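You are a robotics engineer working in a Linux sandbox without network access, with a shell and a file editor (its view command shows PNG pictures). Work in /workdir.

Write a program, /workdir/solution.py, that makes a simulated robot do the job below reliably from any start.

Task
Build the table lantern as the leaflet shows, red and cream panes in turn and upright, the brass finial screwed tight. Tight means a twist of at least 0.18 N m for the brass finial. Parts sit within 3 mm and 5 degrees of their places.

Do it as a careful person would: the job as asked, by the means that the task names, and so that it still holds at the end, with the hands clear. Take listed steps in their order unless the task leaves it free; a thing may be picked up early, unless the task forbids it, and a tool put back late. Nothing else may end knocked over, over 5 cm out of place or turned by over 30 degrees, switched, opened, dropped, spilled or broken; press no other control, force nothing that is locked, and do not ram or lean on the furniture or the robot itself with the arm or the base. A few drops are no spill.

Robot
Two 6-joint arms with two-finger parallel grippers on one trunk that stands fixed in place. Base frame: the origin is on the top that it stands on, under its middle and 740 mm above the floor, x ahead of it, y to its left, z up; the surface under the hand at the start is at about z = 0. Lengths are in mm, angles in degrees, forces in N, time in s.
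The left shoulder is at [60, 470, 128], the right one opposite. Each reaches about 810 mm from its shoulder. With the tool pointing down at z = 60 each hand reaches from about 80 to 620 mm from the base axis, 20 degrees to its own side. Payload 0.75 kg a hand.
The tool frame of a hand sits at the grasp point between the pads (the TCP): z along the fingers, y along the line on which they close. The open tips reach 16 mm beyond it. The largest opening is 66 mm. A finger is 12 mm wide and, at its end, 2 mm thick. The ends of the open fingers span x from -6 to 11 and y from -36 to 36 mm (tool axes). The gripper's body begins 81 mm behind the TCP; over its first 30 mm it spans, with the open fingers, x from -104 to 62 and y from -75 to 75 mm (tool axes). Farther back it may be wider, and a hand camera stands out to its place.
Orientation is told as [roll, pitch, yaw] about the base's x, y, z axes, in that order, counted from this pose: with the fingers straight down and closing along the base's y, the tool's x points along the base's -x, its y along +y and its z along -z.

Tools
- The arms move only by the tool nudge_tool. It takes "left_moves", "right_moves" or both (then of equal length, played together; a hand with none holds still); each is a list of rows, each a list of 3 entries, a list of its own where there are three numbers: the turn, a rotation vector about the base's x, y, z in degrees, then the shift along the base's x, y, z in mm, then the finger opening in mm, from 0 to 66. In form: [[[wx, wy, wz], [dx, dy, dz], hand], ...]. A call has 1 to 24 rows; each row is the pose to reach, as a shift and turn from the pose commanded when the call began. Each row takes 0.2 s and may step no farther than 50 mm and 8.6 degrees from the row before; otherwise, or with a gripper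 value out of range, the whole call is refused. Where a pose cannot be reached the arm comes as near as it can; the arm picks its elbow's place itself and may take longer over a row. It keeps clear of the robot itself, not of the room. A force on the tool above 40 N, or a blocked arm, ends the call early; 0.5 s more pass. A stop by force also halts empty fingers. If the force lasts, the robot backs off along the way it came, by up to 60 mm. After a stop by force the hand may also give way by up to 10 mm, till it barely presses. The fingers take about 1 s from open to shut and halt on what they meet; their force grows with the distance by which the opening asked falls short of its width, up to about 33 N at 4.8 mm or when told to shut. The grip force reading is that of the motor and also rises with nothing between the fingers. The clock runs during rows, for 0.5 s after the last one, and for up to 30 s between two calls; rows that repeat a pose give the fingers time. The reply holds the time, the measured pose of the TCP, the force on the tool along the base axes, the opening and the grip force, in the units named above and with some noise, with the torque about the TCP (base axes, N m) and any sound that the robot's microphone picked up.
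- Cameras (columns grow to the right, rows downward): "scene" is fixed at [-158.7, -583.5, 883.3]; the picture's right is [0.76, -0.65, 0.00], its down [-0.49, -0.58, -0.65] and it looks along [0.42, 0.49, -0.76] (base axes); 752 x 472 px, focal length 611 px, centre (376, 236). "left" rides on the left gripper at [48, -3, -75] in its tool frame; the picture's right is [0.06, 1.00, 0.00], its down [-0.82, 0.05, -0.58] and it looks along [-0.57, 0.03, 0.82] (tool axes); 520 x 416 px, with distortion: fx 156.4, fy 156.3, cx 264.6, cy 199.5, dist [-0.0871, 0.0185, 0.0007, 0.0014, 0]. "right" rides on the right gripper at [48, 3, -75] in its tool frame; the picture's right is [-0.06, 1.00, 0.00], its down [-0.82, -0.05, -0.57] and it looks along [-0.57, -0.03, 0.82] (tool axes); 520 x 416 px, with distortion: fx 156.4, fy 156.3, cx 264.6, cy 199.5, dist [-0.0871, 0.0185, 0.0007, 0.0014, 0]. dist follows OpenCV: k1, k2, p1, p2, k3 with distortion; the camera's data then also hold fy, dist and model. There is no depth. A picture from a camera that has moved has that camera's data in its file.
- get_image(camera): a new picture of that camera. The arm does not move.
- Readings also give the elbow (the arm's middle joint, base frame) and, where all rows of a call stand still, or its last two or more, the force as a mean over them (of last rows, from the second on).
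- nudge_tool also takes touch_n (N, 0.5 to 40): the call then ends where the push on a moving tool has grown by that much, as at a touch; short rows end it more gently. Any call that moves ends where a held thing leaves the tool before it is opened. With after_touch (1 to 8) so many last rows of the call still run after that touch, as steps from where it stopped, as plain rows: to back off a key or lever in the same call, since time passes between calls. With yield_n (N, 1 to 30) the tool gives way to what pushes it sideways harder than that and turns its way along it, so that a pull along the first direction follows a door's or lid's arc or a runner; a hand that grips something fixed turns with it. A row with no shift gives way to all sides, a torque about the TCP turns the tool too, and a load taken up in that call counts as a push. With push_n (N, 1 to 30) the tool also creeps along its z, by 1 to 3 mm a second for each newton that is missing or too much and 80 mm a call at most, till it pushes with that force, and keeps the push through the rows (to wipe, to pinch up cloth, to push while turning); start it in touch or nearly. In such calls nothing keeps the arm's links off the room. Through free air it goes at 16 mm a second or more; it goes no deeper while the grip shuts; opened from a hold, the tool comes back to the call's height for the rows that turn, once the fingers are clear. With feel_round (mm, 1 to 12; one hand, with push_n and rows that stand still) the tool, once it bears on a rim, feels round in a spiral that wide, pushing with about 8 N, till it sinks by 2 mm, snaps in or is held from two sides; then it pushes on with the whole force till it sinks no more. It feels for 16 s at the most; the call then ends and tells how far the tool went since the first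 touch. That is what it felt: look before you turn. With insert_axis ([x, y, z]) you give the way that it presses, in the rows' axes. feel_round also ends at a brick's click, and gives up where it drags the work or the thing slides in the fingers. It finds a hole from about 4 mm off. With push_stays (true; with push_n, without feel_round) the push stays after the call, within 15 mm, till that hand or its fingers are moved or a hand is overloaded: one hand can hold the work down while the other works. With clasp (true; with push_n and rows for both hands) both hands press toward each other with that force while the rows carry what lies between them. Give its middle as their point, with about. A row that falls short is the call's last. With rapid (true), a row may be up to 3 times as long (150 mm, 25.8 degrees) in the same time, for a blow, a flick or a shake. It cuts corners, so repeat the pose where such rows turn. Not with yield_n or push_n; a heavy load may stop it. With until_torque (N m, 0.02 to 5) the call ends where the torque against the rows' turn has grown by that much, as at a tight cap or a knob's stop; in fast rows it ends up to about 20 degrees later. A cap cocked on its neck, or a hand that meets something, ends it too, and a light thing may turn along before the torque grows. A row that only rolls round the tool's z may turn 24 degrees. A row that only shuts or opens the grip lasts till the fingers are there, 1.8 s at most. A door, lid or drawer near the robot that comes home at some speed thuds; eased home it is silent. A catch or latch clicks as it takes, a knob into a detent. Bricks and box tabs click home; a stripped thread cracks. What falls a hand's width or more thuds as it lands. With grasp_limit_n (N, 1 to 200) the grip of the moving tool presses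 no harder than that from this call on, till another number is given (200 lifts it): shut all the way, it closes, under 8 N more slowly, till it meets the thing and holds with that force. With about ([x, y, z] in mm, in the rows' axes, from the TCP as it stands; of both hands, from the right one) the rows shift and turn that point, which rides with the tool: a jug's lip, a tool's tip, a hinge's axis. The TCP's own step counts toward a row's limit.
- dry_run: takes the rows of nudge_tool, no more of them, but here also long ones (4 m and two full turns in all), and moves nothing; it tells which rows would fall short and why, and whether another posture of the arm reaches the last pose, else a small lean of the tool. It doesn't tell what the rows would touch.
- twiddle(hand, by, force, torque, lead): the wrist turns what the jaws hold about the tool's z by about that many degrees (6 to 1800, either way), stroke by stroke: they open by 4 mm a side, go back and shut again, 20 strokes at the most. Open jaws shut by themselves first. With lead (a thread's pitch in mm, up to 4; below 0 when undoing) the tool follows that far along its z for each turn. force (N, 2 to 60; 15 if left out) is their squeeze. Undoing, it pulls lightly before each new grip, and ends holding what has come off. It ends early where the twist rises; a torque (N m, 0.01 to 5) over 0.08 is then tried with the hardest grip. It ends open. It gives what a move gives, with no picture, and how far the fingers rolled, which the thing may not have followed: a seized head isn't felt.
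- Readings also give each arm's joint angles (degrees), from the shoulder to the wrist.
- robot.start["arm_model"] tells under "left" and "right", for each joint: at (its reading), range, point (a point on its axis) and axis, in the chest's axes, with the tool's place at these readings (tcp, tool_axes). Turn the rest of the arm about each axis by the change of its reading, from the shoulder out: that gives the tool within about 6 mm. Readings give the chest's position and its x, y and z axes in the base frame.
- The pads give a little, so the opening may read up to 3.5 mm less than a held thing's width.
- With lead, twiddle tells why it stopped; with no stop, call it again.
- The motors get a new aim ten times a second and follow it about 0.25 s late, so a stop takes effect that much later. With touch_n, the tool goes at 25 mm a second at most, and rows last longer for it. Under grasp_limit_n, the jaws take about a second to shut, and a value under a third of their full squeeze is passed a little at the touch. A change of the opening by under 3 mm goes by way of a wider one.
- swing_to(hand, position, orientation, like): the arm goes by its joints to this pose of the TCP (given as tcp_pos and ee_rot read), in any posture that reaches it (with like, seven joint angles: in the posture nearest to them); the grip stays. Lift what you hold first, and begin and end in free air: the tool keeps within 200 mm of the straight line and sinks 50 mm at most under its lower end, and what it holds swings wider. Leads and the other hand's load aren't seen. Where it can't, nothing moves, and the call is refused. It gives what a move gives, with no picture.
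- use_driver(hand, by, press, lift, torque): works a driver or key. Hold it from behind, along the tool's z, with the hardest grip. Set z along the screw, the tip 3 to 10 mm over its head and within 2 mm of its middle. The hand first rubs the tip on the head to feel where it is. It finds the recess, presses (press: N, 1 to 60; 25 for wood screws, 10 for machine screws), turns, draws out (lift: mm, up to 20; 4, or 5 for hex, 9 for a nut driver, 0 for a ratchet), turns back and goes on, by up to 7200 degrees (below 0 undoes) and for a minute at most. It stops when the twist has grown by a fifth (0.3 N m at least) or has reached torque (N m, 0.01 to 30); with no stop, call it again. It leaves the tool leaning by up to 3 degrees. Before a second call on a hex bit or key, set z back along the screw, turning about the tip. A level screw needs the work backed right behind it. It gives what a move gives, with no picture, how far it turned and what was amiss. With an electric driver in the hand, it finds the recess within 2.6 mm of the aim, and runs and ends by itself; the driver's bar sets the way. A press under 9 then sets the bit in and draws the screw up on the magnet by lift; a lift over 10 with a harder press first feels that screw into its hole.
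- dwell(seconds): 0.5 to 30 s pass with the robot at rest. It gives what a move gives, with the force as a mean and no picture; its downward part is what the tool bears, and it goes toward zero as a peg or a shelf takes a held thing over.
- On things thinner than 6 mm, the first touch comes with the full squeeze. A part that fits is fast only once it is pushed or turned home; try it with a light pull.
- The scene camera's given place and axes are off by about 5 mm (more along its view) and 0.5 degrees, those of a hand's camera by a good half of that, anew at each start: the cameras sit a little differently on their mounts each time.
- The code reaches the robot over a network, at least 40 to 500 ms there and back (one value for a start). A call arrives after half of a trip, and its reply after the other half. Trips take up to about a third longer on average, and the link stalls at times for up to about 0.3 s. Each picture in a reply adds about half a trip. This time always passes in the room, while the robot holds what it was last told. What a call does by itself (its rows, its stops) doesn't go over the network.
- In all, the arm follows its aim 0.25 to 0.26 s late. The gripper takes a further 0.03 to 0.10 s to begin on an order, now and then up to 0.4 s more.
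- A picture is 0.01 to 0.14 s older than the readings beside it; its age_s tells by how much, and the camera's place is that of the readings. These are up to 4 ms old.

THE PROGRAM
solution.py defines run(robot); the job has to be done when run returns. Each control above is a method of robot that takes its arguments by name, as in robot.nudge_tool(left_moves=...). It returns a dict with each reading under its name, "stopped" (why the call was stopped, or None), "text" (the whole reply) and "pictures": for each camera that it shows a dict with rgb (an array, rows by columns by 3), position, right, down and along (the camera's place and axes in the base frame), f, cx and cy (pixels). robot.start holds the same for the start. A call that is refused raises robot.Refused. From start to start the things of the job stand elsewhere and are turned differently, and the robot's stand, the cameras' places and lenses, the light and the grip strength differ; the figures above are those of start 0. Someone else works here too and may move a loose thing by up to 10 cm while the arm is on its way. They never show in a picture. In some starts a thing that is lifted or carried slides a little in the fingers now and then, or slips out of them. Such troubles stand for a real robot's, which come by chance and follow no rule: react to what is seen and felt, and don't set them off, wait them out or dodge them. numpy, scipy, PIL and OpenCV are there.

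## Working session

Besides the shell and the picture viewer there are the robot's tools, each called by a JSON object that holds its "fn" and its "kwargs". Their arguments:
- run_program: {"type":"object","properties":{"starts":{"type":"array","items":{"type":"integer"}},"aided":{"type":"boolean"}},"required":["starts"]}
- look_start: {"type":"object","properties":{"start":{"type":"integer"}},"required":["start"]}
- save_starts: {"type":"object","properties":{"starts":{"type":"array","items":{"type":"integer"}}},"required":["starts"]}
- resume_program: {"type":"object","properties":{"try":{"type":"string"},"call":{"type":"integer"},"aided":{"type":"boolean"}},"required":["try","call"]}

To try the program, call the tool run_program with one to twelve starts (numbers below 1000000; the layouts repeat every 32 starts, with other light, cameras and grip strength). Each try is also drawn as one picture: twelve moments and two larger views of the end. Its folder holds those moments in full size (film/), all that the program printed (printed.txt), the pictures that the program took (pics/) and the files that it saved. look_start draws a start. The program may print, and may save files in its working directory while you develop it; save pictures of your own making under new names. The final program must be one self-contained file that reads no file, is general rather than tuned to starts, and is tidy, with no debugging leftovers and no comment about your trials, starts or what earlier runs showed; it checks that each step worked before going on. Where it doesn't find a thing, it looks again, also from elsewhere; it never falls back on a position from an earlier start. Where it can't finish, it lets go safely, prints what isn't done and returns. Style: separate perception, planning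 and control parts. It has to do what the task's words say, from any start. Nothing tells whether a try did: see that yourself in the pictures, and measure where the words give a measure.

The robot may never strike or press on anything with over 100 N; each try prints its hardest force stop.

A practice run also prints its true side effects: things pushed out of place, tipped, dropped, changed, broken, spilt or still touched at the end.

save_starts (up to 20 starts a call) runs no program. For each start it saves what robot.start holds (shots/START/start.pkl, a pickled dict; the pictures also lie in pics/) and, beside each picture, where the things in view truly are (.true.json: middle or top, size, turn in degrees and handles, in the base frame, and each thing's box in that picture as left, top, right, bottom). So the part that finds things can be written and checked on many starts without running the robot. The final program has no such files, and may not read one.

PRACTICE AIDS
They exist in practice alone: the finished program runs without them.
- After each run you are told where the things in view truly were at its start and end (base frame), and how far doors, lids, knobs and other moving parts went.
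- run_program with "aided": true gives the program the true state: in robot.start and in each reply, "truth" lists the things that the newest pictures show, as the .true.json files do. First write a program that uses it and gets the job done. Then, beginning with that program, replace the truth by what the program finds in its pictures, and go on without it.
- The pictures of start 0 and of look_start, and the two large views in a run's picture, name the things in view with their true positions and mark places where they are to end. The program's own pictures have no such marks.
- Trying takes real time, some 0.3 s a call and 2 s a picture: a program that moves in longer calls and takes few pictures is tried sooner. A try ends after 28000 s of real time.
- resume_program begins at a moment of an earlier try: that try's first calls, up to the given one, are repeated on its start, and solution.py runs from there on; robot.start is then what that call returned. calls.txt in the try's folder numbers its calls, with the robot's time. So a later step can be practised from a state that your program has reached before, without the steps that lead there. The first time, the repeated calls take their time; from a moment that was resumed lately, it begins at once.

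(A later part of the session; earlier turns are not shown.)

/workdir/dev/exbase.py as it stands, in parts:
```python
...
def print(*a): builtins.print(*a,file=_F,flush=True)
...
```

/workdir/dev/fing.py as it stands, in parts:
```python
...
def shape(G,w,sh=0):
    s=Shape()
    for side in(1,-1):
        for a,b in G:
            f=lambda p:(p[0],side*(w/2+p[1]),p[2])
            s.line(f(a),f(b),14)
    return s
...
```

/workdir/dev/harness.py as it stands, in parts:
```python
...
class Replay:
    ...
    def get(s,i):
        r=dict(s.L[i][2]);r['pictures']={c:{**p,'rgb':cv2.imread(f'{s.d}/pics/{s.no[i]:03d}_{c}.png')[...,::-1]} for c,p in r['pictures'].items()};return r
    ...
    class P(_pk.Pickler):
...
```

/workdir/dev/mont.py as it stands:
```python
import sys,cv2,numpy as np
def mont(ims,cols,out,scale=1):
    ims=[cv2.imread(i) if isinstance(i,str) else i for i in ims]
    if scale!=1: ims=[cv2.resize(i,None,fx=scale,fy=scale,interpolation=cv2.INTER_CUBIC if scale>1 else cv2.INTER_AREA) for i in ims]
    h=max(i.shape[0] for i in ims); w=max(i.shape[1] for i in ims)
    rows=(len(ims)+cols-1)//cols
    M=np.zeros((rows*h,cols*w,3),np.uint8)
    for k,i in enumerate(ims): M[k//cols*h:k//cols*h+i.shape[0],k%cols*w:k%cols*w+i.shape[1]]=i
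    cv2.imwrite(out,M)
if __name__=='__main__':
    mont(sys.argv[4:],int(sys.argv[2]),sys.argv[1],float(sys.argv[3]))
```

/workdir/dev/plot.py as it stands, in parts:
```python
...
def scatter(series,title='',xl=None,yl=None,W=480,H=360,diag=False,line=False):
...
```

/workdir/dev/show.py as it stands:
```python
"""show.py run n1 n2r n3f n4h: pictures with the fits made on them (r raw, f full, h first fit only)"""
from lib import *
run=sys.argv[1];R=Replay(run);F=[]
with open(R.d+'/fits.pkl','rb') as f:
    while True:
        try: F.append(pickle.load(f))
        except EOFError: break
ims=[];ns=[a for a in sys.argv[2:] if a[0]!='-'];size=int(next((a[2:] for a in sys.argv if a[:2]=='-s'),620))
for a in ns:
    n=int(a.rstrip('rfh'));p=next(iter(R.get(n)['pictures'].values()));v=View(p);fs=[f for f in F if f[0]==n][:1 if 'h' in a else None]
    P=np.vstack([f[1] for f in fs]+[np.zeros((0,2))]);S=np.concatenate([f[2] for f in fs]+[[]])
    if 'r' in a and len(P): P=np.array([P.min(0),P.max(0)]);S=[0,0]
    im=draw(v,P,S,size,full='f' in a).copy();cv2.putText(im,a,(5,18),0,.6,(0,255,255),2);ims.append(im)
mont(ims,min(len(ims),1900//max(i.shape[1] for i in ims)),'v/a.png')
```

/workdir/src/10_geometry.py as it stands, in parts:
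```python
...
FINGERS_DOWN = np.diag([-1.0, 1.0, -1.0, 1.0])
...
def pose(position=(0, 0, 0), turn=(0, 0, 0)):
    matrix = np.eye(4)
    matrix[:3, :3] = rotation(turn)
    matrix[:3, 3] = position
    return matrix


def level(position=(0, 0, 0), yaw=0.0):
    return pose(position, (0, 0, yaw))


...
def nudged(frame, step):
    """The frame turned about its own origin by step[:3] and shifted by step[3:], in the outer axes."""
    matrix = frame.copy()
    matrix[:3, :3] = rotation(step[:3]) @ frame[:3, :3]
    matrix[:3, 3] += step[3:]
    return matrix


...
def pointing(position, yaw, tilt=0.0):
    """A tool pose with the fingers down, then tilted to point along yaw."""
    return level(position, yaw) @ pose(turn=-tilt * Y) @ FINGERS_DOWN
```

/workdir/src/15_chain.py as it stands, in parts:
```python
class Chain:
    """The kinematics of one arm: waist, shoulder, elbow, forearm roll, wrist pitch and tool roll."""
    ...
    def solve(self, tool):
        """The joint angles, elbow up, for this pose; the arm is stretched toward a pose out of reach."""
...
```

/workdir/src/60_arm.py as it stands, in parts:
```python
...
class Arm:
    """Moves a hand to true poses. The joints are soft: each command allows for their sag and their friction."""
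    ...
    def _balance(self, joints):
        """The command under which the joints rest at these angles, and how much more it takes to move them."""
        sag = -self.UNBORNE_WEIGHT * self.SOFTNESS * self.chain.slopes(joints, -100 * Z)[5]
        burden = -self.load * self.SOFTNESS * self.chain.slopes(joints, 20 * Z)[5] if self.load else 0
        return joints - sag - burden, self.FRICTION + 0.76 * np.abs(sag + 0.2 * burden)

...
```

View /workdir/runs/017_start103/film.png

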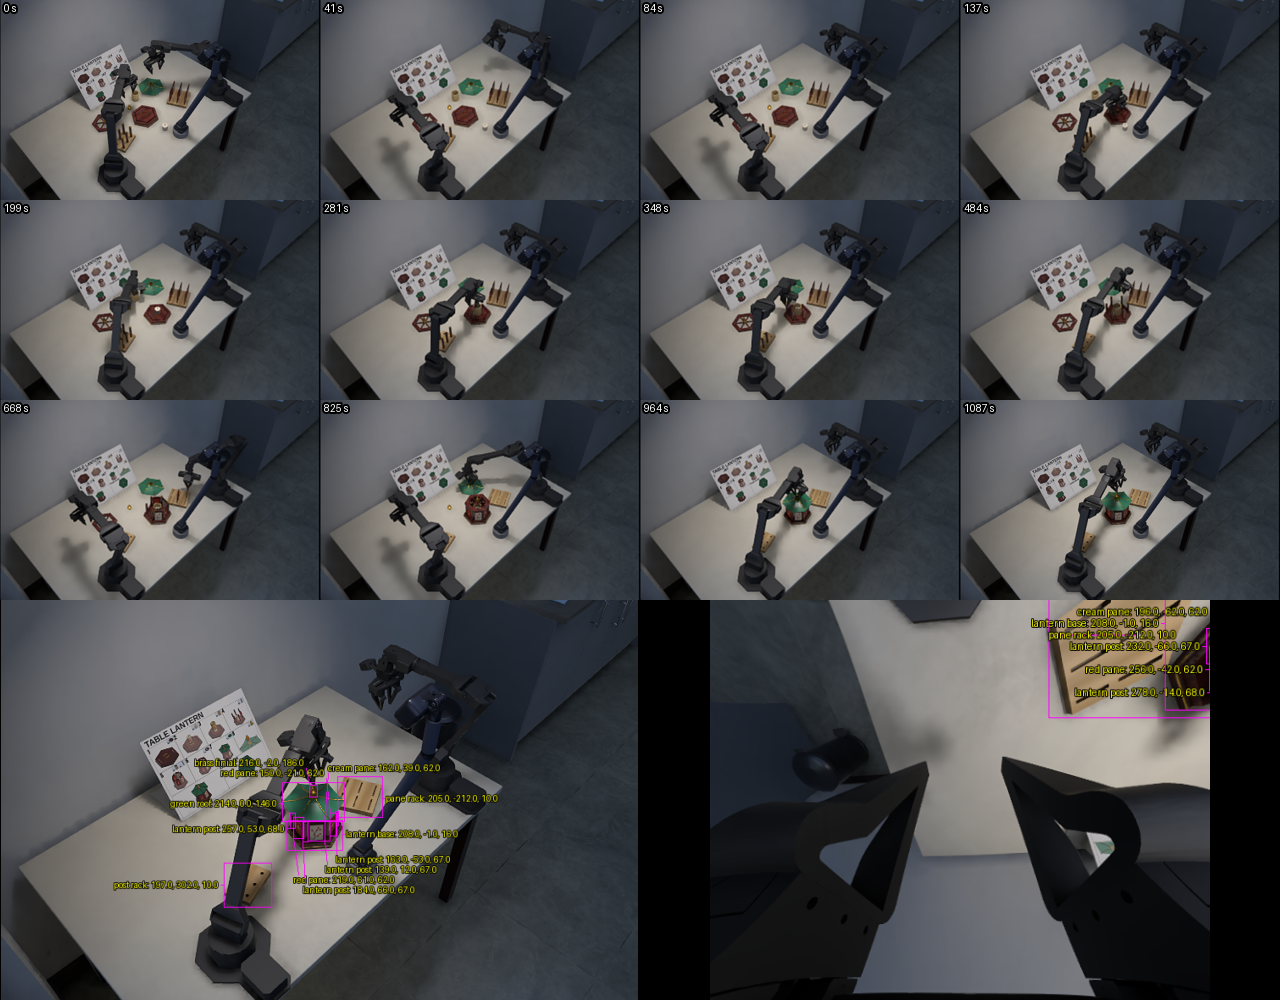

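```bash
cd /workdir; python - <<'E'
import pickle,numpy as np
d='/workdir/runs/017_start103';L=[]
with open(d+'/log.pkl','rb') as f:
    while True:
        try: L.append(pickle.load(f))
        except EOFError: break
for i in list(range(64,76))+list(range(95,100)):
    n,k,r=L[i]
    if n=='nudge_tool': print(i,len(k['left_moves']),np.round(k['left_moves'][-1][0],1),np.round(k['left_moves'][-1][1],1),k['left_moves'][-1][2],r['left_tcp_pos'],r['left_ee_rot'],r['left_ft_force'],r['left_width'])
E
grep -l "STOPPED" runs/*/out.txt | head -20; grep -h "STOPPED" runs/*/out.txt | cut -c1-200 | head -20
```

```text
64 24 [ 7.600e+00 -2.000e-01 -3.299e+02] [0 0 0] 0.0 [209.9, -3.3, 177.7] [-1.2, 0.1, 122.6] [0.7, -0.8, 6.6] 24.6
65 1 [-1.3 -0.3  0.5] [ 0.   0.8 12.2] 0.0 [210.1, -3.4, 177.8] [-1.2, 0.2, 122.5] [-0.9, 0.0, -0.5] 24.6
66 1 [0. 0. 0.] [-0. -0.  0.] 38.0 [210.3, -3.3, 177.8] [-1.2, 0.2, 122.5] [1.5, -6.4, 1.6] 38.2
67 15 [ -9.5   7.5 329.5] [0 0 0] 38.0 [210.1, -3.2, 178.4] [-1.2, -0.5, 92.1] [-0.9, 4.7, -3.1] 38.2
69 6 [ 0.2 -0.  -0. ] [-0.1  0.3 -0.9] 38.0 [209.7, -2.8, 178.1] [-1.1, -0.6, 92.3] [-0.6, 3.3, -2.6] 38.2
70 1 [0. 0. 0.] [-0.  0.  0.] 0.0 [209.9, -2.7, 178.1] [-1.1, -0.6, 92.3] [1.1, -3.2, 0.6] 24.6
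71 1 [1.4 0.5 0. ] [  0.6  -1.2 -12.2] 0.0 [209.8, -3.1, 178.0] [-1.1, -0.4, 92.3] [-2.0, 3.6, 4.5] 24.6
72 24 [   6.9    1.5 -329.9] [0 0 0] 0.0 [209.7, -2.7, 178.2] [-0.6, -1.0, 62.6] [-2.2, 6.1, 0.2] 24.6
73 5 [ 0.1  0.  -4. ] [0 0 0] 0.0 [209.8, -2.9, 178.1] [-0.7, -1.0, 59.8] [-1.7, 5.1, 1.0] 24.6
75 5 [ 0.1  0.  -4. ] [0 0 0] 0.0 [209.5, -2.9, 178.4] [-0.4, -0.8, 56.0] [-0.9, 2.1, 1.2] 24.6
95 5 [ 0.1  0.  -4. ] [0 0 0] 0.0 [207.0, -3.5, 179.9] [0.3, 0.2, 15.4] [-1.6, 2.0, -0.5] 23.4
97 1 [-2.2  0.7  0.8] [-2.8 -0.6 17.1] 0.0 [207.1, -4.4, 186.3] [-0.1, 0.9, 15.7] [-3.0, 7.5, -7.3] 23.4
98 1 [0. 0. 0.] [ 0.  0. -0.] 46.0 [207.0, -4.8, 187.2] [-0.2, 1.2, 15.8] [-0.6, 3.9, -4.3] 46.4
99 10 [-0.8  0.9  0.6] [-0.8  0.5 57.2] 46.0 [206.8, -6.6, 248.6] [-1.3, 2.3, 16.3] [-1.9, 5.3, -4.5] 46.4
runs/009_start0/out.txt
runs/010_start5/out.txt
runs/012_start16/out.txt
runs/015_start27/out.txt
runs/016_start101/out.txt
runs/016_start102/out.txt
runs/017_start103/out.txt
#55 t119 STOPPED stopped in row 6 (left hand): the force on the tool passed its limit at 40 N (the readings are from after the stop); the commanded pose is now the measured one
#3 t7 STOPPED stopped in row 4 (left hand): the arm was blocked (hand on the other arm); the commanded pose is now the measured one
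#402 t854 STOPPED stopped in row 3 (right hand): it sank and bears again, or is held from two sides; the commanded pose is now the measured one
#57 t143 STOPPED stopped in row 8 (left hand): the held thing left the tool; the commanded pose is now the measured one
#500 t932 STOPPED the force on the tool changed by as much as was asked; the commanded pose is now the measured one
#491 t943 STOPPED the arm has no room for the strokes
#549 t1047 STOPPED stopped in row 3 (left hand): the torque grew by the amount asked; the commanded pose is now the measured one
```

```bash
cd /workdir; tac runs/016_start108/out.txt | sed '/ADD /q' | tac | cut -c1-170 | head -75; for d in runs/016*; do python - $d <<'E'
import pickle,sys
m=0
with open(sys.argv[1]+'/log.pkl','rb') as f:
    G={'left':[],'right':[]}
    while True:
        try: n,k,r=pickle.load(f)
        except EOFError: break
        for h in G:
            if r.get(h+'_grasp_force',0)>10: G[h].append(r[h+'_grasp_force'])
print(sys.argv[1],[sorted(g)[len(g)//2] for g in G.values() if g],end='; ')
E
done
```

```text
#259 t546 ADD post [168.11 391.02] [223.6  -40.23] left 1.12 10.0
#260 t552 went left [170.59 389.32 152.37] [-0.3  -0.16 -0.13  0.9  -0.53  1.02]
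#261 t552 track post rack 0.71 116 [ 0.09 -0.    0.01  1.56 -0.5  -0.08]
#261 t552   own post 0.76 62 [ 0.05 -0.06 -0.    0.04  0.02  0.07]
#263 t556 track post rack 0.7 106 [-0.01  0.   -0.03 -0.31 -0.12  0.27]
#263 t556   own post 0.7 62 [-0.07 -0.03 -0.    0.01 -0.03  0.17]
#263 t556   settle [ 0.17  0.26 -0.09 -1.63  0.14] -0.86
#264 t558   settle [ 0.37 -0.14 -0.07 -0.43 -0.09] -0.61
#265 t560 GRASP post [-0.4   0.35  0.15  0.55 -0.32  0.55] width 13.7
#266 t562 LIFT post left [-0.11 -0.17 -0.06  0.05  0.46 -0.71] [ 0.21  0.22 -0.24 -0.04  0.22  0.28] [ 0.   -2.5  -5.94 -0.08 -0.72  0.  ]
#267 t562 held post [0.65 0.7  0.7  0.64] 41 [-0.23 -0.07  0.17 -0.01  0.14 -0.01]
#269 t571 went left [225.32 -43.22 142.95] [ 0.24 -0.02 -0.08 -0.67  0.01 -5.24]
#270 t571 held post [0.39 0.43 0.55 0.46] 41 [-0.24 -3.31  0.17 -0.45  0.11 -0.21]
#270 t571 track base 0.76 324 [-0.11 -0.36  0.02  0.81  1.3  -0.56]
#270 t571   own base 0.8 141 [ 0.01  0.    0.01  0.06  0.   -0.1 ]
#272 t575 held post [0.47 0.48 0.43 0.47] 41 [-0.01  0.    0.   -0.03  0.   -0.02]
#272 t575 track base 0.73 323 [ 0.01  0.02 -0.03 -0.22  0.09  0.31]
#272 t575   own base 0.78 134 [ 0.01 -0.    0.04  0.07 -0.01 -0.1 ]
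#272 t575   settle [-0.07  0.07  0.16 -0.56  0.7 ] -0.22
#273 t578   settle [-0.09  0.01 -0.05 -0.29  0.44] 0.06
#275 t580 held post [0.46 0.46 0.41 0.46] 41 [-0.01 -0.01  0.   -0.01  0.01 -0.  ]
#275 t580 track base 0.74 326 [-0.    0.   -0.06 -0.07 -0.14 -0.14]
#275 t580   own base 0.81 135 [ 0.01 -0.    0.03  0.07 -0.   -0.09]
#275 t580 TAP post [0. 0.] [ 0.44 -0.87 16.43] [ 0.19 -0.31 13.85] [ 0.21  0.04  0.08  0.21  0.02 14.2 ]
#275 t580   TRUE [222.0, -35.0, 81.0] [24.0, 138.0] tilt 4 yaw 41.0 mine [224.21 -38.81  81.44] 40.04
#276 t583   settle [-0.1   0.11  0.   -1.69  1.97] 1.32
#277 t585   settle [-0.19 -0.16 -0.07 -0.02  1.31] 1.32
#278 t587   settle [-0.1  -0.02 -0.09 -0.27  0.45] 1.72
#279 t590   settle [ 0.13  0.11  0.01 -0.99  1.44] 1.34
#280 t592   settle [ 0.24  0.14  0.01 -0.25  1.24] 2.44
#281 t594   settle [-0.13  0.08  0.    0.06 -0.7 ] 1.92
#282 t596   settle [ 0.24  0.2   0.01 -0.65  1.94] -0.14
#285 t600 held post [0.36 0.38 0.36 0.39] 41 [-0.01  0.04  0.01 -0.08  0.01 -0.06]
#285 t600 track base 0.74 328 [ 0.   -0.   -0.03 -0.17 -0.07  0.33]
#285 t600   own base 0.81 133 [ 0.01  0.    0.02  0.08  0.   -0.07]
#285 t600 TAP post [-0.51  1.09] [-0.74  1.67 17.18] [-0.5   1.49 13.99] [ 0.36 -0.01 -0.03 -0.61  1.69 13.95]
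#285 t600   TRUE [221.0, -33.0, 81.0] [24.0, 138.0] tilt 4 yaw 40.0 mine [223.15 -37.29  81.44] 39.92
#286 t603   settle [-0.29 -0.06  0.01  1.28 -2.39] 0.21
#287 t605   settle [ 0.19  0.24  0.01 -0.34  1.05] -2.04
#288 t607   settle [-0.09  0.1   0.1   0.09 -1.04] 2.62
#289 t609   settle [0.32 0.03 0.04 0.31 1.96] 0.06
#290 t611   settle [-0.18  0.08  0.1  -0.56 -1.61] 1.72
#291 t613   settle [ 0.36  0.05  0.14 -0.01  1.43] 0.45
#292 t615   settle [ 0.01  0.05 -0.19 -0.01 -1.26] 2.32
#295 t620 held post [0.46 0.47 0.4  0.47] 41 [-0.    0.04  0.   -0.09  0.   -0.07]
#295 t620 track base 0.74 319 [-0.   -0.04 -0.04  0.32  0.03  0.07]
#295 t620   own base 0.78 141 [ 0.01  0.01  0.05  0.05 -0.   -0.1 ]
#295 t620 TAP post [ 0.51 -1.09] [ 1.37 -3.21 16.73] [ 1.4  -2.61 13.75] [-0.25 -0.04 -0.12  0.75 -2.76 13.78]
#295 t620   TRUE [222.0, -37.0, 81.0] [23.0, 138.0] tilt 4 yaw 40.0 mine [224.77 -41.04  81.26] 39.83
#296 t622   settle [ 0.05 -0.01  0.13 -1.78  1.37] 0.16
#297 t624   settle [-0.37 -0.25 -0.27  0.25 -0.97] 1.23
#298 t627   settle [-0.19 -0.02 -0.09 -0.76  0.44] -0.05
#299 t629   settle [-0.17 -0.13 -0.07 -0.26  0.09] 0.64
#301 t631 held post [0.4  0.4  0.43 0.46] 41 [-0.01  0.03  0.   -0.04  0.01 -0.03]
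#301 t631 track base 0.73 331 [-0.03  0.01  0.01 -0.04 -0.33  0.12]
#301 t631   own base 0.78 142 [ 0.01  0.   -0.    0.08  0.   -0.08]
#301 t631 TAP post [-1.09 -0.51] [-0.72 -0.93 15.86] [-0.88 -1.02 13.67] [ 0.24  0.09  0.04 -0.79 -0.85 13.84]
#301 t631   TRUE [220.0, -36.0, 81.0] [24.0, 138.0] tilt 5 yaw 40.0 mine [223.33 -39.84  81.39] 39.99
#302 t634   settle [-0.14 -0.08 -0.07  1.98  1.48] 0.47
#303 t636   settle [-0.56  0.06 -0.01 -0.46 -0.74] -0.54
#304 t638   settle [-0.36 -0.16  0.03  0.43  0.52] -0.74
#305 t640   settle [-0.34 -0.11  0.02  0.34 -0.97] 2.45
#306 t642   settle [ 0.01 -0.08 -0.05 -0.41  2.05] -1.12
#307 t644   settle [-0.14 -0.04 -0.07 -0.38  1.29] -1.22
#308 t646   settle [-0.42 -0.1   0.02 -0.18 -0.9 ] -0.04
#311 t650 held post [0.38 0.39 0.37 0.43] 41 [ 0.01  0.01 -0.01 -0.03 -0.   -0.02]
#311 t650 track base 0.72 316 [ 0.03 -0.03 -0.01 -0.06 -0.04 -0.03]
#311 t650   own base 0.79 133 [ 0.01 -0.    0.02  0.08  0.01 -0.08]
#311 t650 TAP post [1.09 0.51] [ 2.07 -1.49 16.11] [ 2.2  -2.52 13.51] [-0.25 -0.08 -0.01  2.23 -2.69 13.77]
#311 t650   TRUE [223.0, -37.0, 81.0] [23.0, 138.0] tilt 4 yaw 40.0 mine [226.1  -41.17  81.18] 39.95
#312 t653   settle [ 0.37  0.14  0.04 -2.4   3.08] 0.04
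#313 t655   settle [-0.12 -0.03  0.03  0.3  -0.88] 1.8
#314 t657   settle [ 0.16  0.04  0.04 -0.43  1.4 ] -0.28
#315 t659   settle [-0.01  0.04  0.03 -0.22 -0.3 ] 1.11
#317 t662 held post [0.45 0.44 0.44 0.47] 41 [-0.01  0.02  0.   -0.02  0.01 -0.03]
runs/016_start101 [20.0, 20.0]; runs/016_start102 [20.0, 20.0]; runs/016_start103 [28.0, 28.1]; runs/016_start104 [33.0, 33.0]; runs/016_start105 [24.0, 24.1]; runs/016_start106 [32.9, 33.0]; runs/016_start107 [22.0, 22.0]; runs/016_start108 [21.0, 21.0]; runs/016_start109 [33.0, 33.0]; runs/016_start27 [21.0, 20.9]; 
```

```bash
cd /workdir; for s in 108 109; do tac runs/016_start$s/out.txt | sed '/ADD /q' | tac | grep "TAP\|TRUE\|ADD\|GRASP" | cut -c1-170; done; for d in runs/016*; do echo -n "$d: "; grep "ADD\|TAP" $d/out.txt | awk '/ADD/{if(n)printf "%s%d ",k,n; k=substr($4,1,2);n=0}/TAP/{n++}END{print k n}'; done
```

```text
#259 t546 ADD post [168.11 391.02] [223.6  -40.23] left 1.12 10.0
#265 t560 GRASP post [-0.4   0.35  0.15  0.55 -0.32  0.55] width 13.7
#275 t580 TAP post [0. 0.] [ 0.44 -0.87 16.43] [ 0.19 -0.31 13.85] [ 0.21  0.04  0.08  0.21  0.02 14.2 ]
#275 t580   TRUE [222.0, -35.0, 81.0] [24.0, 138.0] tilt 4 yaw 41.0 mine [224.21 -38.81  81.44] 40.04
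#285 t600 TAP post [-0.51  1.09] [-0.74  1.67 17.18] [-0.5   1.49 13.99] [ 0.36 -0.01 -0.03 -0.61  1.69 13.95]
#285 t600   TRUE [221.0, -33.0, 81.0] [24.0, 138.0] tilt 4 yaw 40.0 mine [223.15 -37.29  81.44] 39.92
#295 t620 TAP post [ 0.51 -1.09] [ 1.37 -3.21 16.73] [ 1.4  -2.61 13.75] [-0.25 -0.04 -0.12  0.75 -2.76 13.78]
#295 t620   TRUE [222.0, -37.0, 81.0] [23.0, 138.0] tilt 4 yaw 40.0 mine [224.77 -41.04  81.26] 39.83
#301 t631 TAP post [-1.09 -0.51] [-0.72 -0.93 15.86] [-0.88 -1.02 13.67] [ 0.24  0.09  0.04 -0.79 -0.85 13.84]
#301 t631   TRUE [220.0, -36.0, 81.0] [24.0, 138.0] tilt 5 yaw 40.0 mine [223.33 -39.84  81.39] 39.99
#311 t650 TAP post [1.09 0.51] [ 2.07 -1.49 16.11] [ 2.2  -2.52 13.51] [-0.25 -0.08 -0.01  2.23 -2.69 13.77]
#311 t650   TRUE [223.0, -37.0, 81.0] [23.0, 138.0] tilt 4 yaw 40.0 mine [226.1  -41.17  81.18] 39.95
#317 t662 TAP post [0. 0.] [ 0.3   0.04 15.39] [ 0.41 -0.95 13.98] [-0.17 -0.11 -0.06  0.42 -1.02 14.02]
#317 t662   TRUE [221.0, -35.0, 81.0] [24.0, 138.0] tilt 4 yaw 40.0 mine [224.22 -39.53  81.35] 39.91
#327 t681 TAP post [-0.98  2.08] [-0.7   1.01 17.28] [-0.65  0.03 14.09] [-0.21 -0.16 -0.02 -0.61  0.08 14.08]
#327 t681   TRUE [220.0, -34.0, 81.0] [24.0, 138.0] tilt 5 yaw 39.0 mine [223.07 -38.21  81.52] 39.94
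#336 t698 TAP post [ 0.98 -2.08] [ 1.34 -2.35 17.15] [ 1.34 -2.85 13.76] [ 0.11 -0.08 -0.01  1.42 -2.84 13.84]
#336 t698   TRUE [222.0, -37.0, 81.0] [23.0, 138.0] tilt 5 yaw 39.0 mine [225.37 -41.2   81.08] 39.92
#341 t707 TAP post [-2.16  0.78] [-1.62  0.18 16.13] [-1.5  -0.16 14.44] [-0.24 -0.08 -0.03 -1.34  0.01 14.16]
#341 t707   TRUE [219.0, -34.0, 81.0] [24.0, 138.0] tilt 5 yaw 39.0 mine [222.65 -38.63  81.58] 39.91
#351 t727 TAP post [ 2.16 -0.78] [ 1.99  0.12 14.83] [ 2.28 -1.02 13.82] [ 0.24  0.2  -0.12  2.31 -1.24 14.05]
#351 t727   TRUE [223.0, -35.0, 81.0] [23.0, 138.0] tilt 6 yaw 39.0 mine [226.51 -39.96  81.3 ] 39.82
#361 t746 TAP post [-0.78 -2.16] [ 0.25 -4.59 19.24] [ 0.1  -3.83 14.16] [-0.16 -0.14  0.06  0.02 -3.53 14.17]
#361 t746   TRUE [221.0, -37.0, 81.0] [24.0, 138.0] tilt 5 yaw 39.0 mine [224.09 -42.06  81.75] 40.01
#371 t766 TAP post [0.78 2.16] [ 2.07  1.75 16.16] [ 1.91  1.57 14.07] [-0.13 -0.12  0.02  2.22  1.99 14.33]
#371 t766   TRUE [223.0, -32.0, 81.0] [24.0, 138.0] tilt 5 yaw 39.0 mine [226.06 -36.4   81.69] 39.97
#375 t773 TAP post [-2.08 -0.98] [-1.75 -0.87 15.71] [-1.48 -1.23 14.21] [ 0.14 -0.05 -0.03 -1.57 -0.95 14.19]
#375 t773   TRUE [219.0, -35.0, 81.0] [24.0, 138.0] tilt 5 yaw 39.0 mine [222.47 -39.79  81.57] 39.91
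#385 t793 TAP post [2.08 0.98] [ 2.45  2.61 15.71] [ 3.17  2.37 14.12] [ 0.23 -0.02  0.23  3.2   2.33 14.25]
#385 t793   TRUE [224.0, -32.0, 81.0] [24.0, 138.0] tilt 5 yaw 39.0 mine [226.96 -36.5   81.49] 40.15
#238 t483 ADD post [191.57 370.2 ] [232.62 -27.25] left 1.05 0.0
#243 t495 GRASP post [ 0.01  0.45 -0.26 -0.48 -0.05  0.84] width 13.6
#257 t523 TAP post [0. 0.] [ 0.12  0.23 15.66] [ 0.39  0.3  13.46] [-0.14 -0.05  0.03  0.27  0.45 13.39]
#257 t523   TRUE [229.0, -23.0, 81.0] [24.0, 138.0] tilt 1 yaw 40.0 mine [233.31 -26.1   80.17] 40.17
#264 t537 TAP post [-0.21  1.18] [ 0.12  0.97 17.48] [ 0.3   1.05 13.29] [-0.11 -0.04 -0.03  0.58  1.   13.44]
#264 t537   TRUE [229.0, -23.0, 81.0] [24.0, 138.0] tilt 1 yaw 40.0 mine [233.53 -25.47  80.04] 40.14
#274 t557 TAP post [ 0.21 -1.18] [ 0.89 -1.98 15.76] [ 1.03 -1.82 13.27] [ 0.04  0.01 -0.01  1.31 -1.87 13.28]
#274 t557   TRUE [230.0, -25.0, 81.0] [23.0, 138.0] tilt 3 yaw 41.0 mine [233.93 -28.62  79.9 ] 40.13
#279 t566 TAP post [-1.18 -0.21] [-0.64 -0.18 15.44] [-0.41  0.24 13.44] [ 0.24  0.15 -0.08 -0.61  0.12 13.37]
#279 t566   TRUE [228.0, -23.0, 81.0] [24.0, 138.0] tilt 3 yaw 41.0 mine [232.2  -26.78  79.92] 40.07
#285 t578 TAP post [1.18 0.21] [ 1.36 -0.44 15.33] [ 1.31  0.34 14.15] [ 0.13  0.23 -0.12  1.06 -0.11 13.96]
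#285 t578   TRUE [230.0, -23.0, 81.0] [24.0, 138.0] tilt 3 yaw 41.0 mine [233.98 -26.98  80.51] 40.06
#295 t597 TAP post [0. 0.] [ 0.6  -0.11 13.65] [ 0.69  0.   13.66] [ 0.47  0.21  0.4   0.85 -0.03 13.4 ]
#295 t597   TRUE [229.0, -24.0, 81.0] [23.0, 138.0] tilt 3 yaw 42.0 mine [233.65 -27.4   79.83] 40.51
#301 t609 TAP post [-0.39  2.27] [ 0.24  1.78 15.67] [ 0.1   2.37 14.08] [ 0.02  0.06  0.03 -0.04  2.3  14.09]
#301 t609   TRUE [228.0, -21.0, 81.0] [24.0, 138.0] tilt 3 yaw 41.0 mine [232.91 -24.6   80.68] 40.17
#305 t616 TAP post [ 0.39 -2.27] [ 0.96 -2.37 16.32] [ 1.57 -2.08 13.41] [ 0.24 -0.09 -0.04  1.55 -2.54 13.35]
#305 t616   TRUE [230.0, -25.0, 81.0] [23.0, 138.0] tilt 3 yaw 41.0 mine [234.42 -29.57  80.24] 40.14
#315 t636 TAP post [-1.88  1.32] [-1.61  2.01 13.6 ] [-1.45  2.09 13.5 ] [ 0.45  0.15  0.11 -1.25  2.08 13.64]
#315 t636   TRUE [227.0, -21.0, 81.0] [24.0, 138.0] tilt 4 yaw 42.0 mine [231.74 -25.21  80.04] 40.24
#325 t656 TAP post [ 1.88 -1.32] [ 1.17 -2.28 18.36] [ 1.05 -1.28 13.66] [ 0.1   0.29 -0.04  1.   -1.83 13.49]
#325 t656   TRUE [229.0, -24.0, 81.0] [23.0, 138.0] tilt 4 yaw 42.0 mine [234.12 -28.76  80.25] 40.1
#335 t675 TAP post [-1.32 -1.88] [-0.86 -1.45 13.42] [-0.56 -1.45 13.42] [ 0.35  0.14  0.01 -0.72 -0.75 13.63]
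#335 t675   TRUE [227.0, -23.0, 81.0] [23.0, 138.0] tilt 4 yaw 42.0 mine [232.11 -27.64  80.38] 40.17
#345 t695 TAP post [1.32 1.88] [ 1.9   1.3  16.99] [ 2.09  1.76 13.88] [ 0.33  0.11  0.05  1.98  2.26 13.92]
#345 t695   TRUE [230.0, -20.0, 81.0] [24.0, 138.0] tilt 4 yaw 42.0 mine [235.03 -24.75  80.61] 40.19
#351 t706 TAP post [-2.27 -0.39] [-1.61 -0.98 16.38] [-1.44  0.38 14.07] [ 0.43  0.15  0.05 -1.57  0.51 14.24]
#351 t706   TRUE [227.0, -22.0, 81.0] [24.0, 139.0] tilt 4 yaw 42.0 mine [231.23 -26.66  80.79] 40.19
#356 t716 TAP post [2.27 0.39] [ 2.79  0.14 17.4 ] [ 3.28  0.53 14.2 ] [ 0.05 -0.1   0.03  2.99  0.57 14.11]
#356 t716   TRUE [231.0, -22.0, 81.0] [24.0, 138.0] tilt 4 yaw 42.0 mine [235.74 -26.26  80.84] 40.13
runs/016_start101: ca1 sh1 po1 po1 po1 po1 po1 po1 pa1 pa1 pa1 pa1 pa1 pa1 cr1 ro1 fi1
runs/016_start102: ca1 sh1 po1 po1 po1 po1 po1 po1 pa1 pa1 pa1 pa1 pa1 pa1 cr1 ro1 fi1
runs/016_start103: ca1 sh1 po1 po1 po1 po1 po1 po1 pa1 pa1 pa1 pa1 pa1 pa1 cr1 ro1 fi1
runs/016_start104: ca1 sh1 po1 po1 po1 po1 po1 po1 pa1 pa2 pa1 pa1 pa1 pa1 cr1 ro1 fi1
runs/016_start105: ca1 sh1 po1 po1 po1 po1 po1 po1 pa2 pa1 pa1 pa1 pa1 pa1 cr1 ro1 fi1
runs/016_start106: ca1 sh1 po1 po1 po1 po1 po1 po1 pa1 pa1 pa1 pa1 pa1 pa1 cr1 ro2 fi1
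runs/016_start107: ca1 sh1 po1 po1 po1 po1 po1 po2 pa1 pa1 pa1 pa1 pa1 pa5 cr1 ro1 fi1
runs/016_start108: ca1 sh1 po1 po1 po1 po1 po1 po14
runs/016_start109: ca1 sh1 po1 po1 po1 po1 po1 po14
runs/016_start27: ca1 sh1 po1 po1 po1 po1 po1 po1 pa1 pa1 pa1 pa1 pa1 pa1 cr1 ro1 fi1
```

```bash
cd /workdir; tac runs/016_start109/out.txt | sed '/ADD /q' | tac | cut -c1-170 | head -32; python dev/show.py 016_start108 267h 270h 270rh -s500; cp v/a.png v/b.png; python dev/show.py 016_start109 245h 248h 248rh -s500; python -c "
import cv2,numpy as np
a,b=cv2.imread('v/b.png'),cv2.imread('v/a.png');w=max(a.shape[1],b.shape[1]);cv2.imwrite('v/a.png',np.vstack([np.pad(x,((0,0),(0,w-x.shape[1]),(0,0))) for x in(a,b)]))"
```

```text
#238 t483 ADD post [191.57 370.2 ] [232.62 -27.25] left 1.05 0.0
#239 t489 went left [194.97 367.88 151.91] [-0.27 -0.26 -0.19  0.35 -0.6   0.36]
#240 t489 track post rack 0.61 112 [-0.04  0.03  0.05 -0.53  0.01 -0.58]
#240 t489   own post 0.71 62 [ 0.04 -0.01 -0.    0.03  0.08  0.1 ]
#242 t493 track post rack 0.61 102 [-0.02 -0.01  0.28  0.85 -0.04  0.08]
#242 t493   own post 0.62 62 [-0.   -0.   -0.    0.06  0.1   0.18]
#242 t493   settle [ 0.07  0.15  0.26  0.42 -0.38] -0.8
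#243 t495 GRASP post [ 0.01  0.45 -0.26 -0.48 -0.05  0.84] width 13.6
#244 t498 LIFT post left [ 0.01 -0.02 -0.18  0.64  0.98 -0.12] [ 0.37  0.02 -0.04  0.02  0.03  0.54] [ 0.   -2.9  -5.05 -0.15  0.03  0.  ]
#245 t498 held post [0.63 0.64 0.64 0.61] 41 [ 0.01  0.04 -0.    0.03 -0.01  0.01]
#247 t507 went left [233.6  -31.05 141.59] [ 0.08  0.06 -0.16 -0.14 -0.21 -0.7 ]
#248 t507 held post [0.45 0.55 0.56 0.55] 41 [-0.2  -1.69 -0.01 -0.51  0.06  0.1 ]
#248 t507 track base 0.73 374 [-0.23 -0.05 -0.06  0.24  0.29 -0.42]
#248 t507   own base 0.76 168 [-0.01 -0.01 -0.09 -0.02  0.13 -0.  ]
#250 t510 held post [0.5  0.5  0.44 0.51] 41 [ 0.   -0.02 -0.    0.    0.    0.01]
#250 t510 track base 0.71 359 [ 0.    0.01  0.11 -0.11 -0.1  -0.06]
#250 t510   own base 0.74 156 [-0.01 -0.   -0.04  0.    0.15 -0.05]
#250 t510   settle [-0.47 -0.12  0.28  0.2  -0.44] -2.41
#251 t513   settle [-0.55 -0.27 -0.    0.07 -0.89] -0.87
#252 t515   settle [ 0.02  0.08  0.01 -0.84  0.01] 2.94
#253 t517   settle [ 0.07 -0.06  0.01  0.41 -0.42] 0.46
#254 t519   settle [ 0.02 -0.01  0.01 -0.57 -0.22] -1.82
#255 t521   settle [ 0.11 -0.05  0.01 -0.02 -0.54] 0.86
#257 t523 held post [0.47 0.48 0.46 0.53] 41 [-0.   -0.01 -0.   -0.    0.01  0.  ]
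#257 t523 track base 0.72 345 [ 0.02  0.01  0.06  0.64 -0.02  0.32]
#257 t523   own base 0.76 148 [-0.01 -0.01 -0.1   0.01  0.17 -0.04]
#257 t523 TAP post [0. 0.] [ 0.12  0.23 15.66] [ 0.39  0.3  13.46] [-0.14 -0.05  0.03  0.27  0.45 13.39]
#257 t523   TRUE [229.0, -23.0, 81.0] [24.0, 138.0] tilt 1 yaw 40.0 mine [233.31 -26.1   80.17] 40.17
#258 t526   settle [ 0.19 -0.02 -0.04 -0.65  1.16] 1.35
#259 t528   settle [-0.04 -0.06 -0.04 -0.09 -1.05] 1.02
#260 t531   settle [ 0.05  0.01 -0.03 -0.52 -0.61] -0.86
#261 t533   settle [ 0.3   0.06 -0.03 -0.6   0.54] -0.33
```

View /workdir/v/a.png

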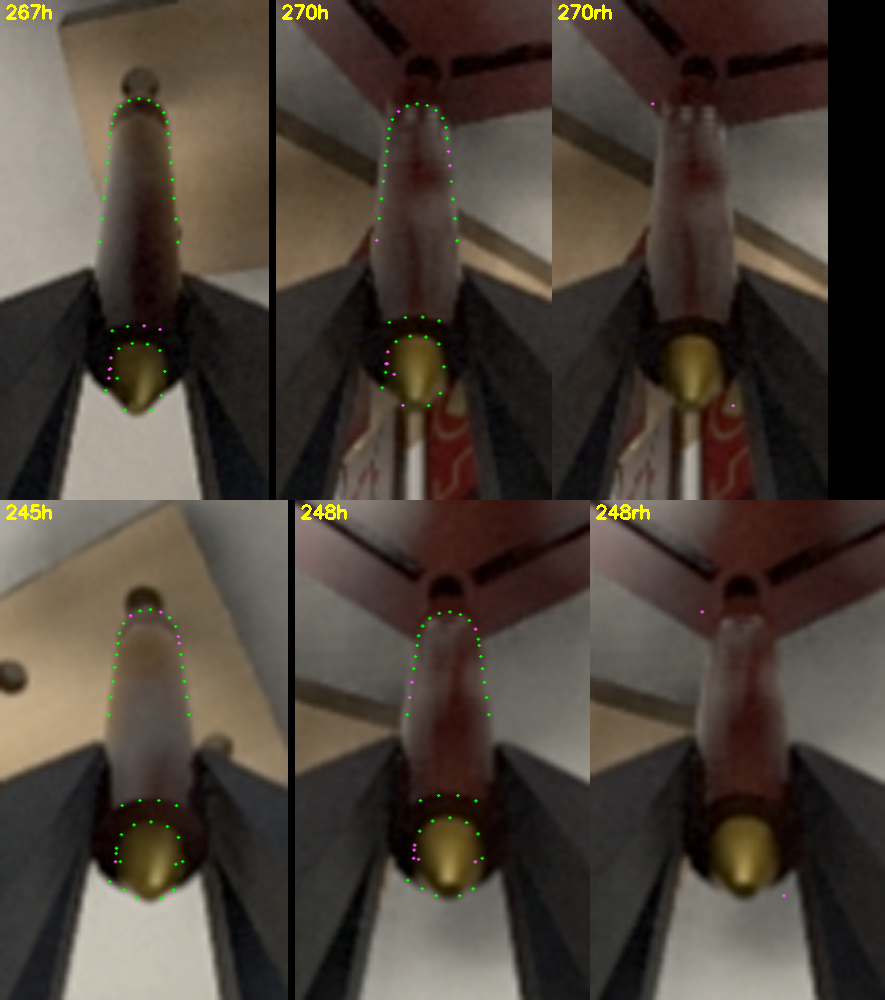

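```bash
cd /workdir; sed -n 1,30p dev/lib.py | cut -c1-200; cat dev/plot.py; cat > dev/inch.py <<'E'
from lib import *
import glob
def calls(run):
    R=Replay(run);st=R.L[0][2];ch={h:Chain(st,h) for h in('left','right')};aim={};q={};out=[]
    def rd(r,h):
        roll,pitch,yaw=r[h+'_ee_rot'];return level(r[h+'_tcp_pos'],yaw)@pose(turn=pitch*Y)@pose(turn=roll*X)@FINGERS_DOWN
    for i,(n,k,r) in enumerate(R.L):
        if n=='swing_to': aim[k['hand']]=pointing(k['position'],k['orientation'][2])
        if n=='twiddle' or r.get('stopped'): break
        if n=='nudge_tool':
            h='left' if 'left_moves' in k else 'right';rows=k[h+'_moves'];P=[nudged(aim[h],np.r_[a,b]) for a,b,_ in rows];a0=aim[h];aim[h]=P[-1]
            A=Arm.__new__(Arm);A.chain=ch[h];A.load=0
            rest,fr=A._balance(q[h]);q1=ch[h].solve(rd(r,h))
            out.append(dict(i=i,h=h,n=len(rows),q0=q[h],q1=q1,c=np.array([ch[h].solve(p) for p in [a0]+P]),rest=rest,fr=fr,w=r[h+'_width'],z=r[h+'_tcp_pos'][2],inch=len(rows)==6 and rows[1]==rows[4],dip=len(rows)==7 and rows[3]==rows[5] and rows[2]!=rows[3]))
        for h in ch:
            if h+'_ee_rot' in r: q[h]=ch[h].solve(rd(r,h))
    return out
if __name__=='__main__':
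    D={d.split('/')[-1]:calls(d.split('/')[-1]) for d in sorted(glob.glob('/workdir/runs/'+sys.argv[1]+'*'))}
    pickle.dump(D,open('/workdir/v/inch.pkl','wb'))
E
cd dev; python inch.py 016; python -c "import matplotlib; print(matplotlib.__version__)"
```

```text
import os
os.environ['OPENBLAS_NUM_THREADS']='1'
import glob,pickle,sys,json,time
for _f in sorted(glob.glob('/workdir/src/*.py')): exec(compile(open(_f).read(),_f,'exec'))
sys.path.insert(0,'/workdir/dev')
from mont import mont
np.set_printoptions(precision=2,suppress=True,linewidth=200)
def draw(view,edges,support=None,scale=3,pad=25,full=False,gamma=0.75):
    im=(255*(view.rgb/255)**gamma).astype('u1')[...,::-1]
    P=edges.pixels if hasattr(edges,'pixels') else edges
    if full or len(P)==0: lo=np.zeros(2,int);hi=np.array(im.shape[1::-1])
    else: lo=np.maximum(P.min(0)-pad,0).astype(int);hi=(P.max(0)+pad).astype(int)
    im=im[lo[1]:hi[1],lo[0]:hi[0]]
    if scale>20: scale=scale/max(im.shape[:2])
    im=cv2.resize(im,None,fx=scale,fy=scale,interpolation=cv2.INTER_CUBIC)
    for i,p in enumerate(P):
        c=(0,255,0) if support is None or support[i]>0.3 else (255,80,255)
        cv2.circle(im,tuple(np.rint(((p-lo+.5)*scale-.5)*16).astype(int)),16,c,-1,cv2.LINE_AA,4)
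    return im
def read_pose(r,h):
    a=r[h+'_ee_rot'];return level(r[h+'_tcp_pos'],a[2])@pose(turn=(0,a[1],0))@pose(turn=(a[0],0,0))@FINGERS_DOWN
def expics(run):
    L=pickle.load(open(f'/workdir/runs/{run}/log.pkl','rb'));out=[]
    for n,a,r,c in L:
        if 'left_tcp_pos' in r: last=r
        if n=='get_image': out.append((a['camera'],r['pictures'][a['camera']],last))
    return out
def calib(make,p0,free,items,reach=(3,2,1.5,1.5),sp=3.):
    """items: [view,frame]; joint fit of geometry and poses"""
    p=dict(p0)
import cv2,numpy as np
COL=[(200,0,0),(0,150,0),(0,0,220),(0,150,200),(180,0,180),(150,150,0),(0,0,0)]
def scatter(series,title='',xl=None,yl=None,W=480,H=360,diag=False,line=False):
    im=np.full((H,W,3),255,'u1');A=np.vstack([s for s in series if len(s)])
    xl=xl or (A[:,0].min()-1e-3,A[:,0].max()+1e-3);yl=yl or (A[:,1].min()-1e-3,A[:,1].max()+1e-3)
    f=lambda x,y:(int(35+(x-xl[0])/(xl[1]-xl[0])*(W-45)),int(H-20-(y-yl[0])/(yl[1]-yl[0])*(H-35)))
    def ticks(l):
        s=10**np.floor(np.log10((l[1]-l[0])/4));s*=[k for k in(1,2,5,10) if (l[1]-l[0])/(s*k)<=10][0];return np.arange(np.ceil(l[0]/s),np.floor(l[1]/s)+1)*s
    for x in ticks(xl): cv2.line(im,f(x,yl[0]),f(x,yl[1]),(220,)*3);cv2.putText(im,f'{x:.4g}',(f(x,0)[0]-10,H-5),0,.35,(0,0,0))
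    for y in ticks(yl): cv2.line(im,f(xl[0],y),f(xl[1],y),(220,)*3);cv2.putText(im,f'{y:.4g}',(2,f(0,y)[1]+4),0,.35,(0,0,0))
    if diag: cv2.line(im,f(xl[0],xl[0]),f(xl[1],xl[1]),(150,)*3)
    for s,c in zip(series,COL*9):
        for p in s: cv2.circle(im,f(*p),2,c,-1)
        if line and len(s): cv2.polylines(im,[np.array([f(*p) for p in s])],False,c)
    cv2.putText(im,title,(40,12),0,.45,(0,0,0));return imTraceback (most recent call last):
  File "<string>", line 1, in <module>
    import matplotlib; print(matplotlib.__version__)
    ^^^^^^^^^^^^^^^^^
ModuleNotFoundError: No module named 'matplotlib'
```

```bash
cd /workdir/dev; cat > inch2.py <<'E'
from lib import *
from plot import scatter
D=pickle.load(open('/workdir/v/inch.pkl','rb'));ims=[]
for run in sys.argv[1:]:
  C=[c for c in D['016_start'+run] if c['inch'] and not 40<c['w']<45]
  for j in (0,1,2,4):
    S=[np.array([((c['c'][3]-c['rest'])[j]/c['fr'][j],(c['q1']-c['q0'])[j]/c['fr'][j]) for c in C if c['h']==h]).reshape(-1,2) for h in('left','right')]
    d=np.linspace(-3,3,121);m=np.sign(d)*np.maximum(abs(d)*Arm.CREEP[j],abs(d)-1)
    ims.append(scatter(S+[np.c_[d,m][::3]],f'{run} j{j} fr {np.mean([c["fr"][j] for c in C]):.2f}',(-2.5,2.5),(-1.5,1.5),W=460,H=300))
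mont(ims,4,'/workdir/v/a.png')
E
python inch2.py 103 108 109 102
```

```text
(no output)
```

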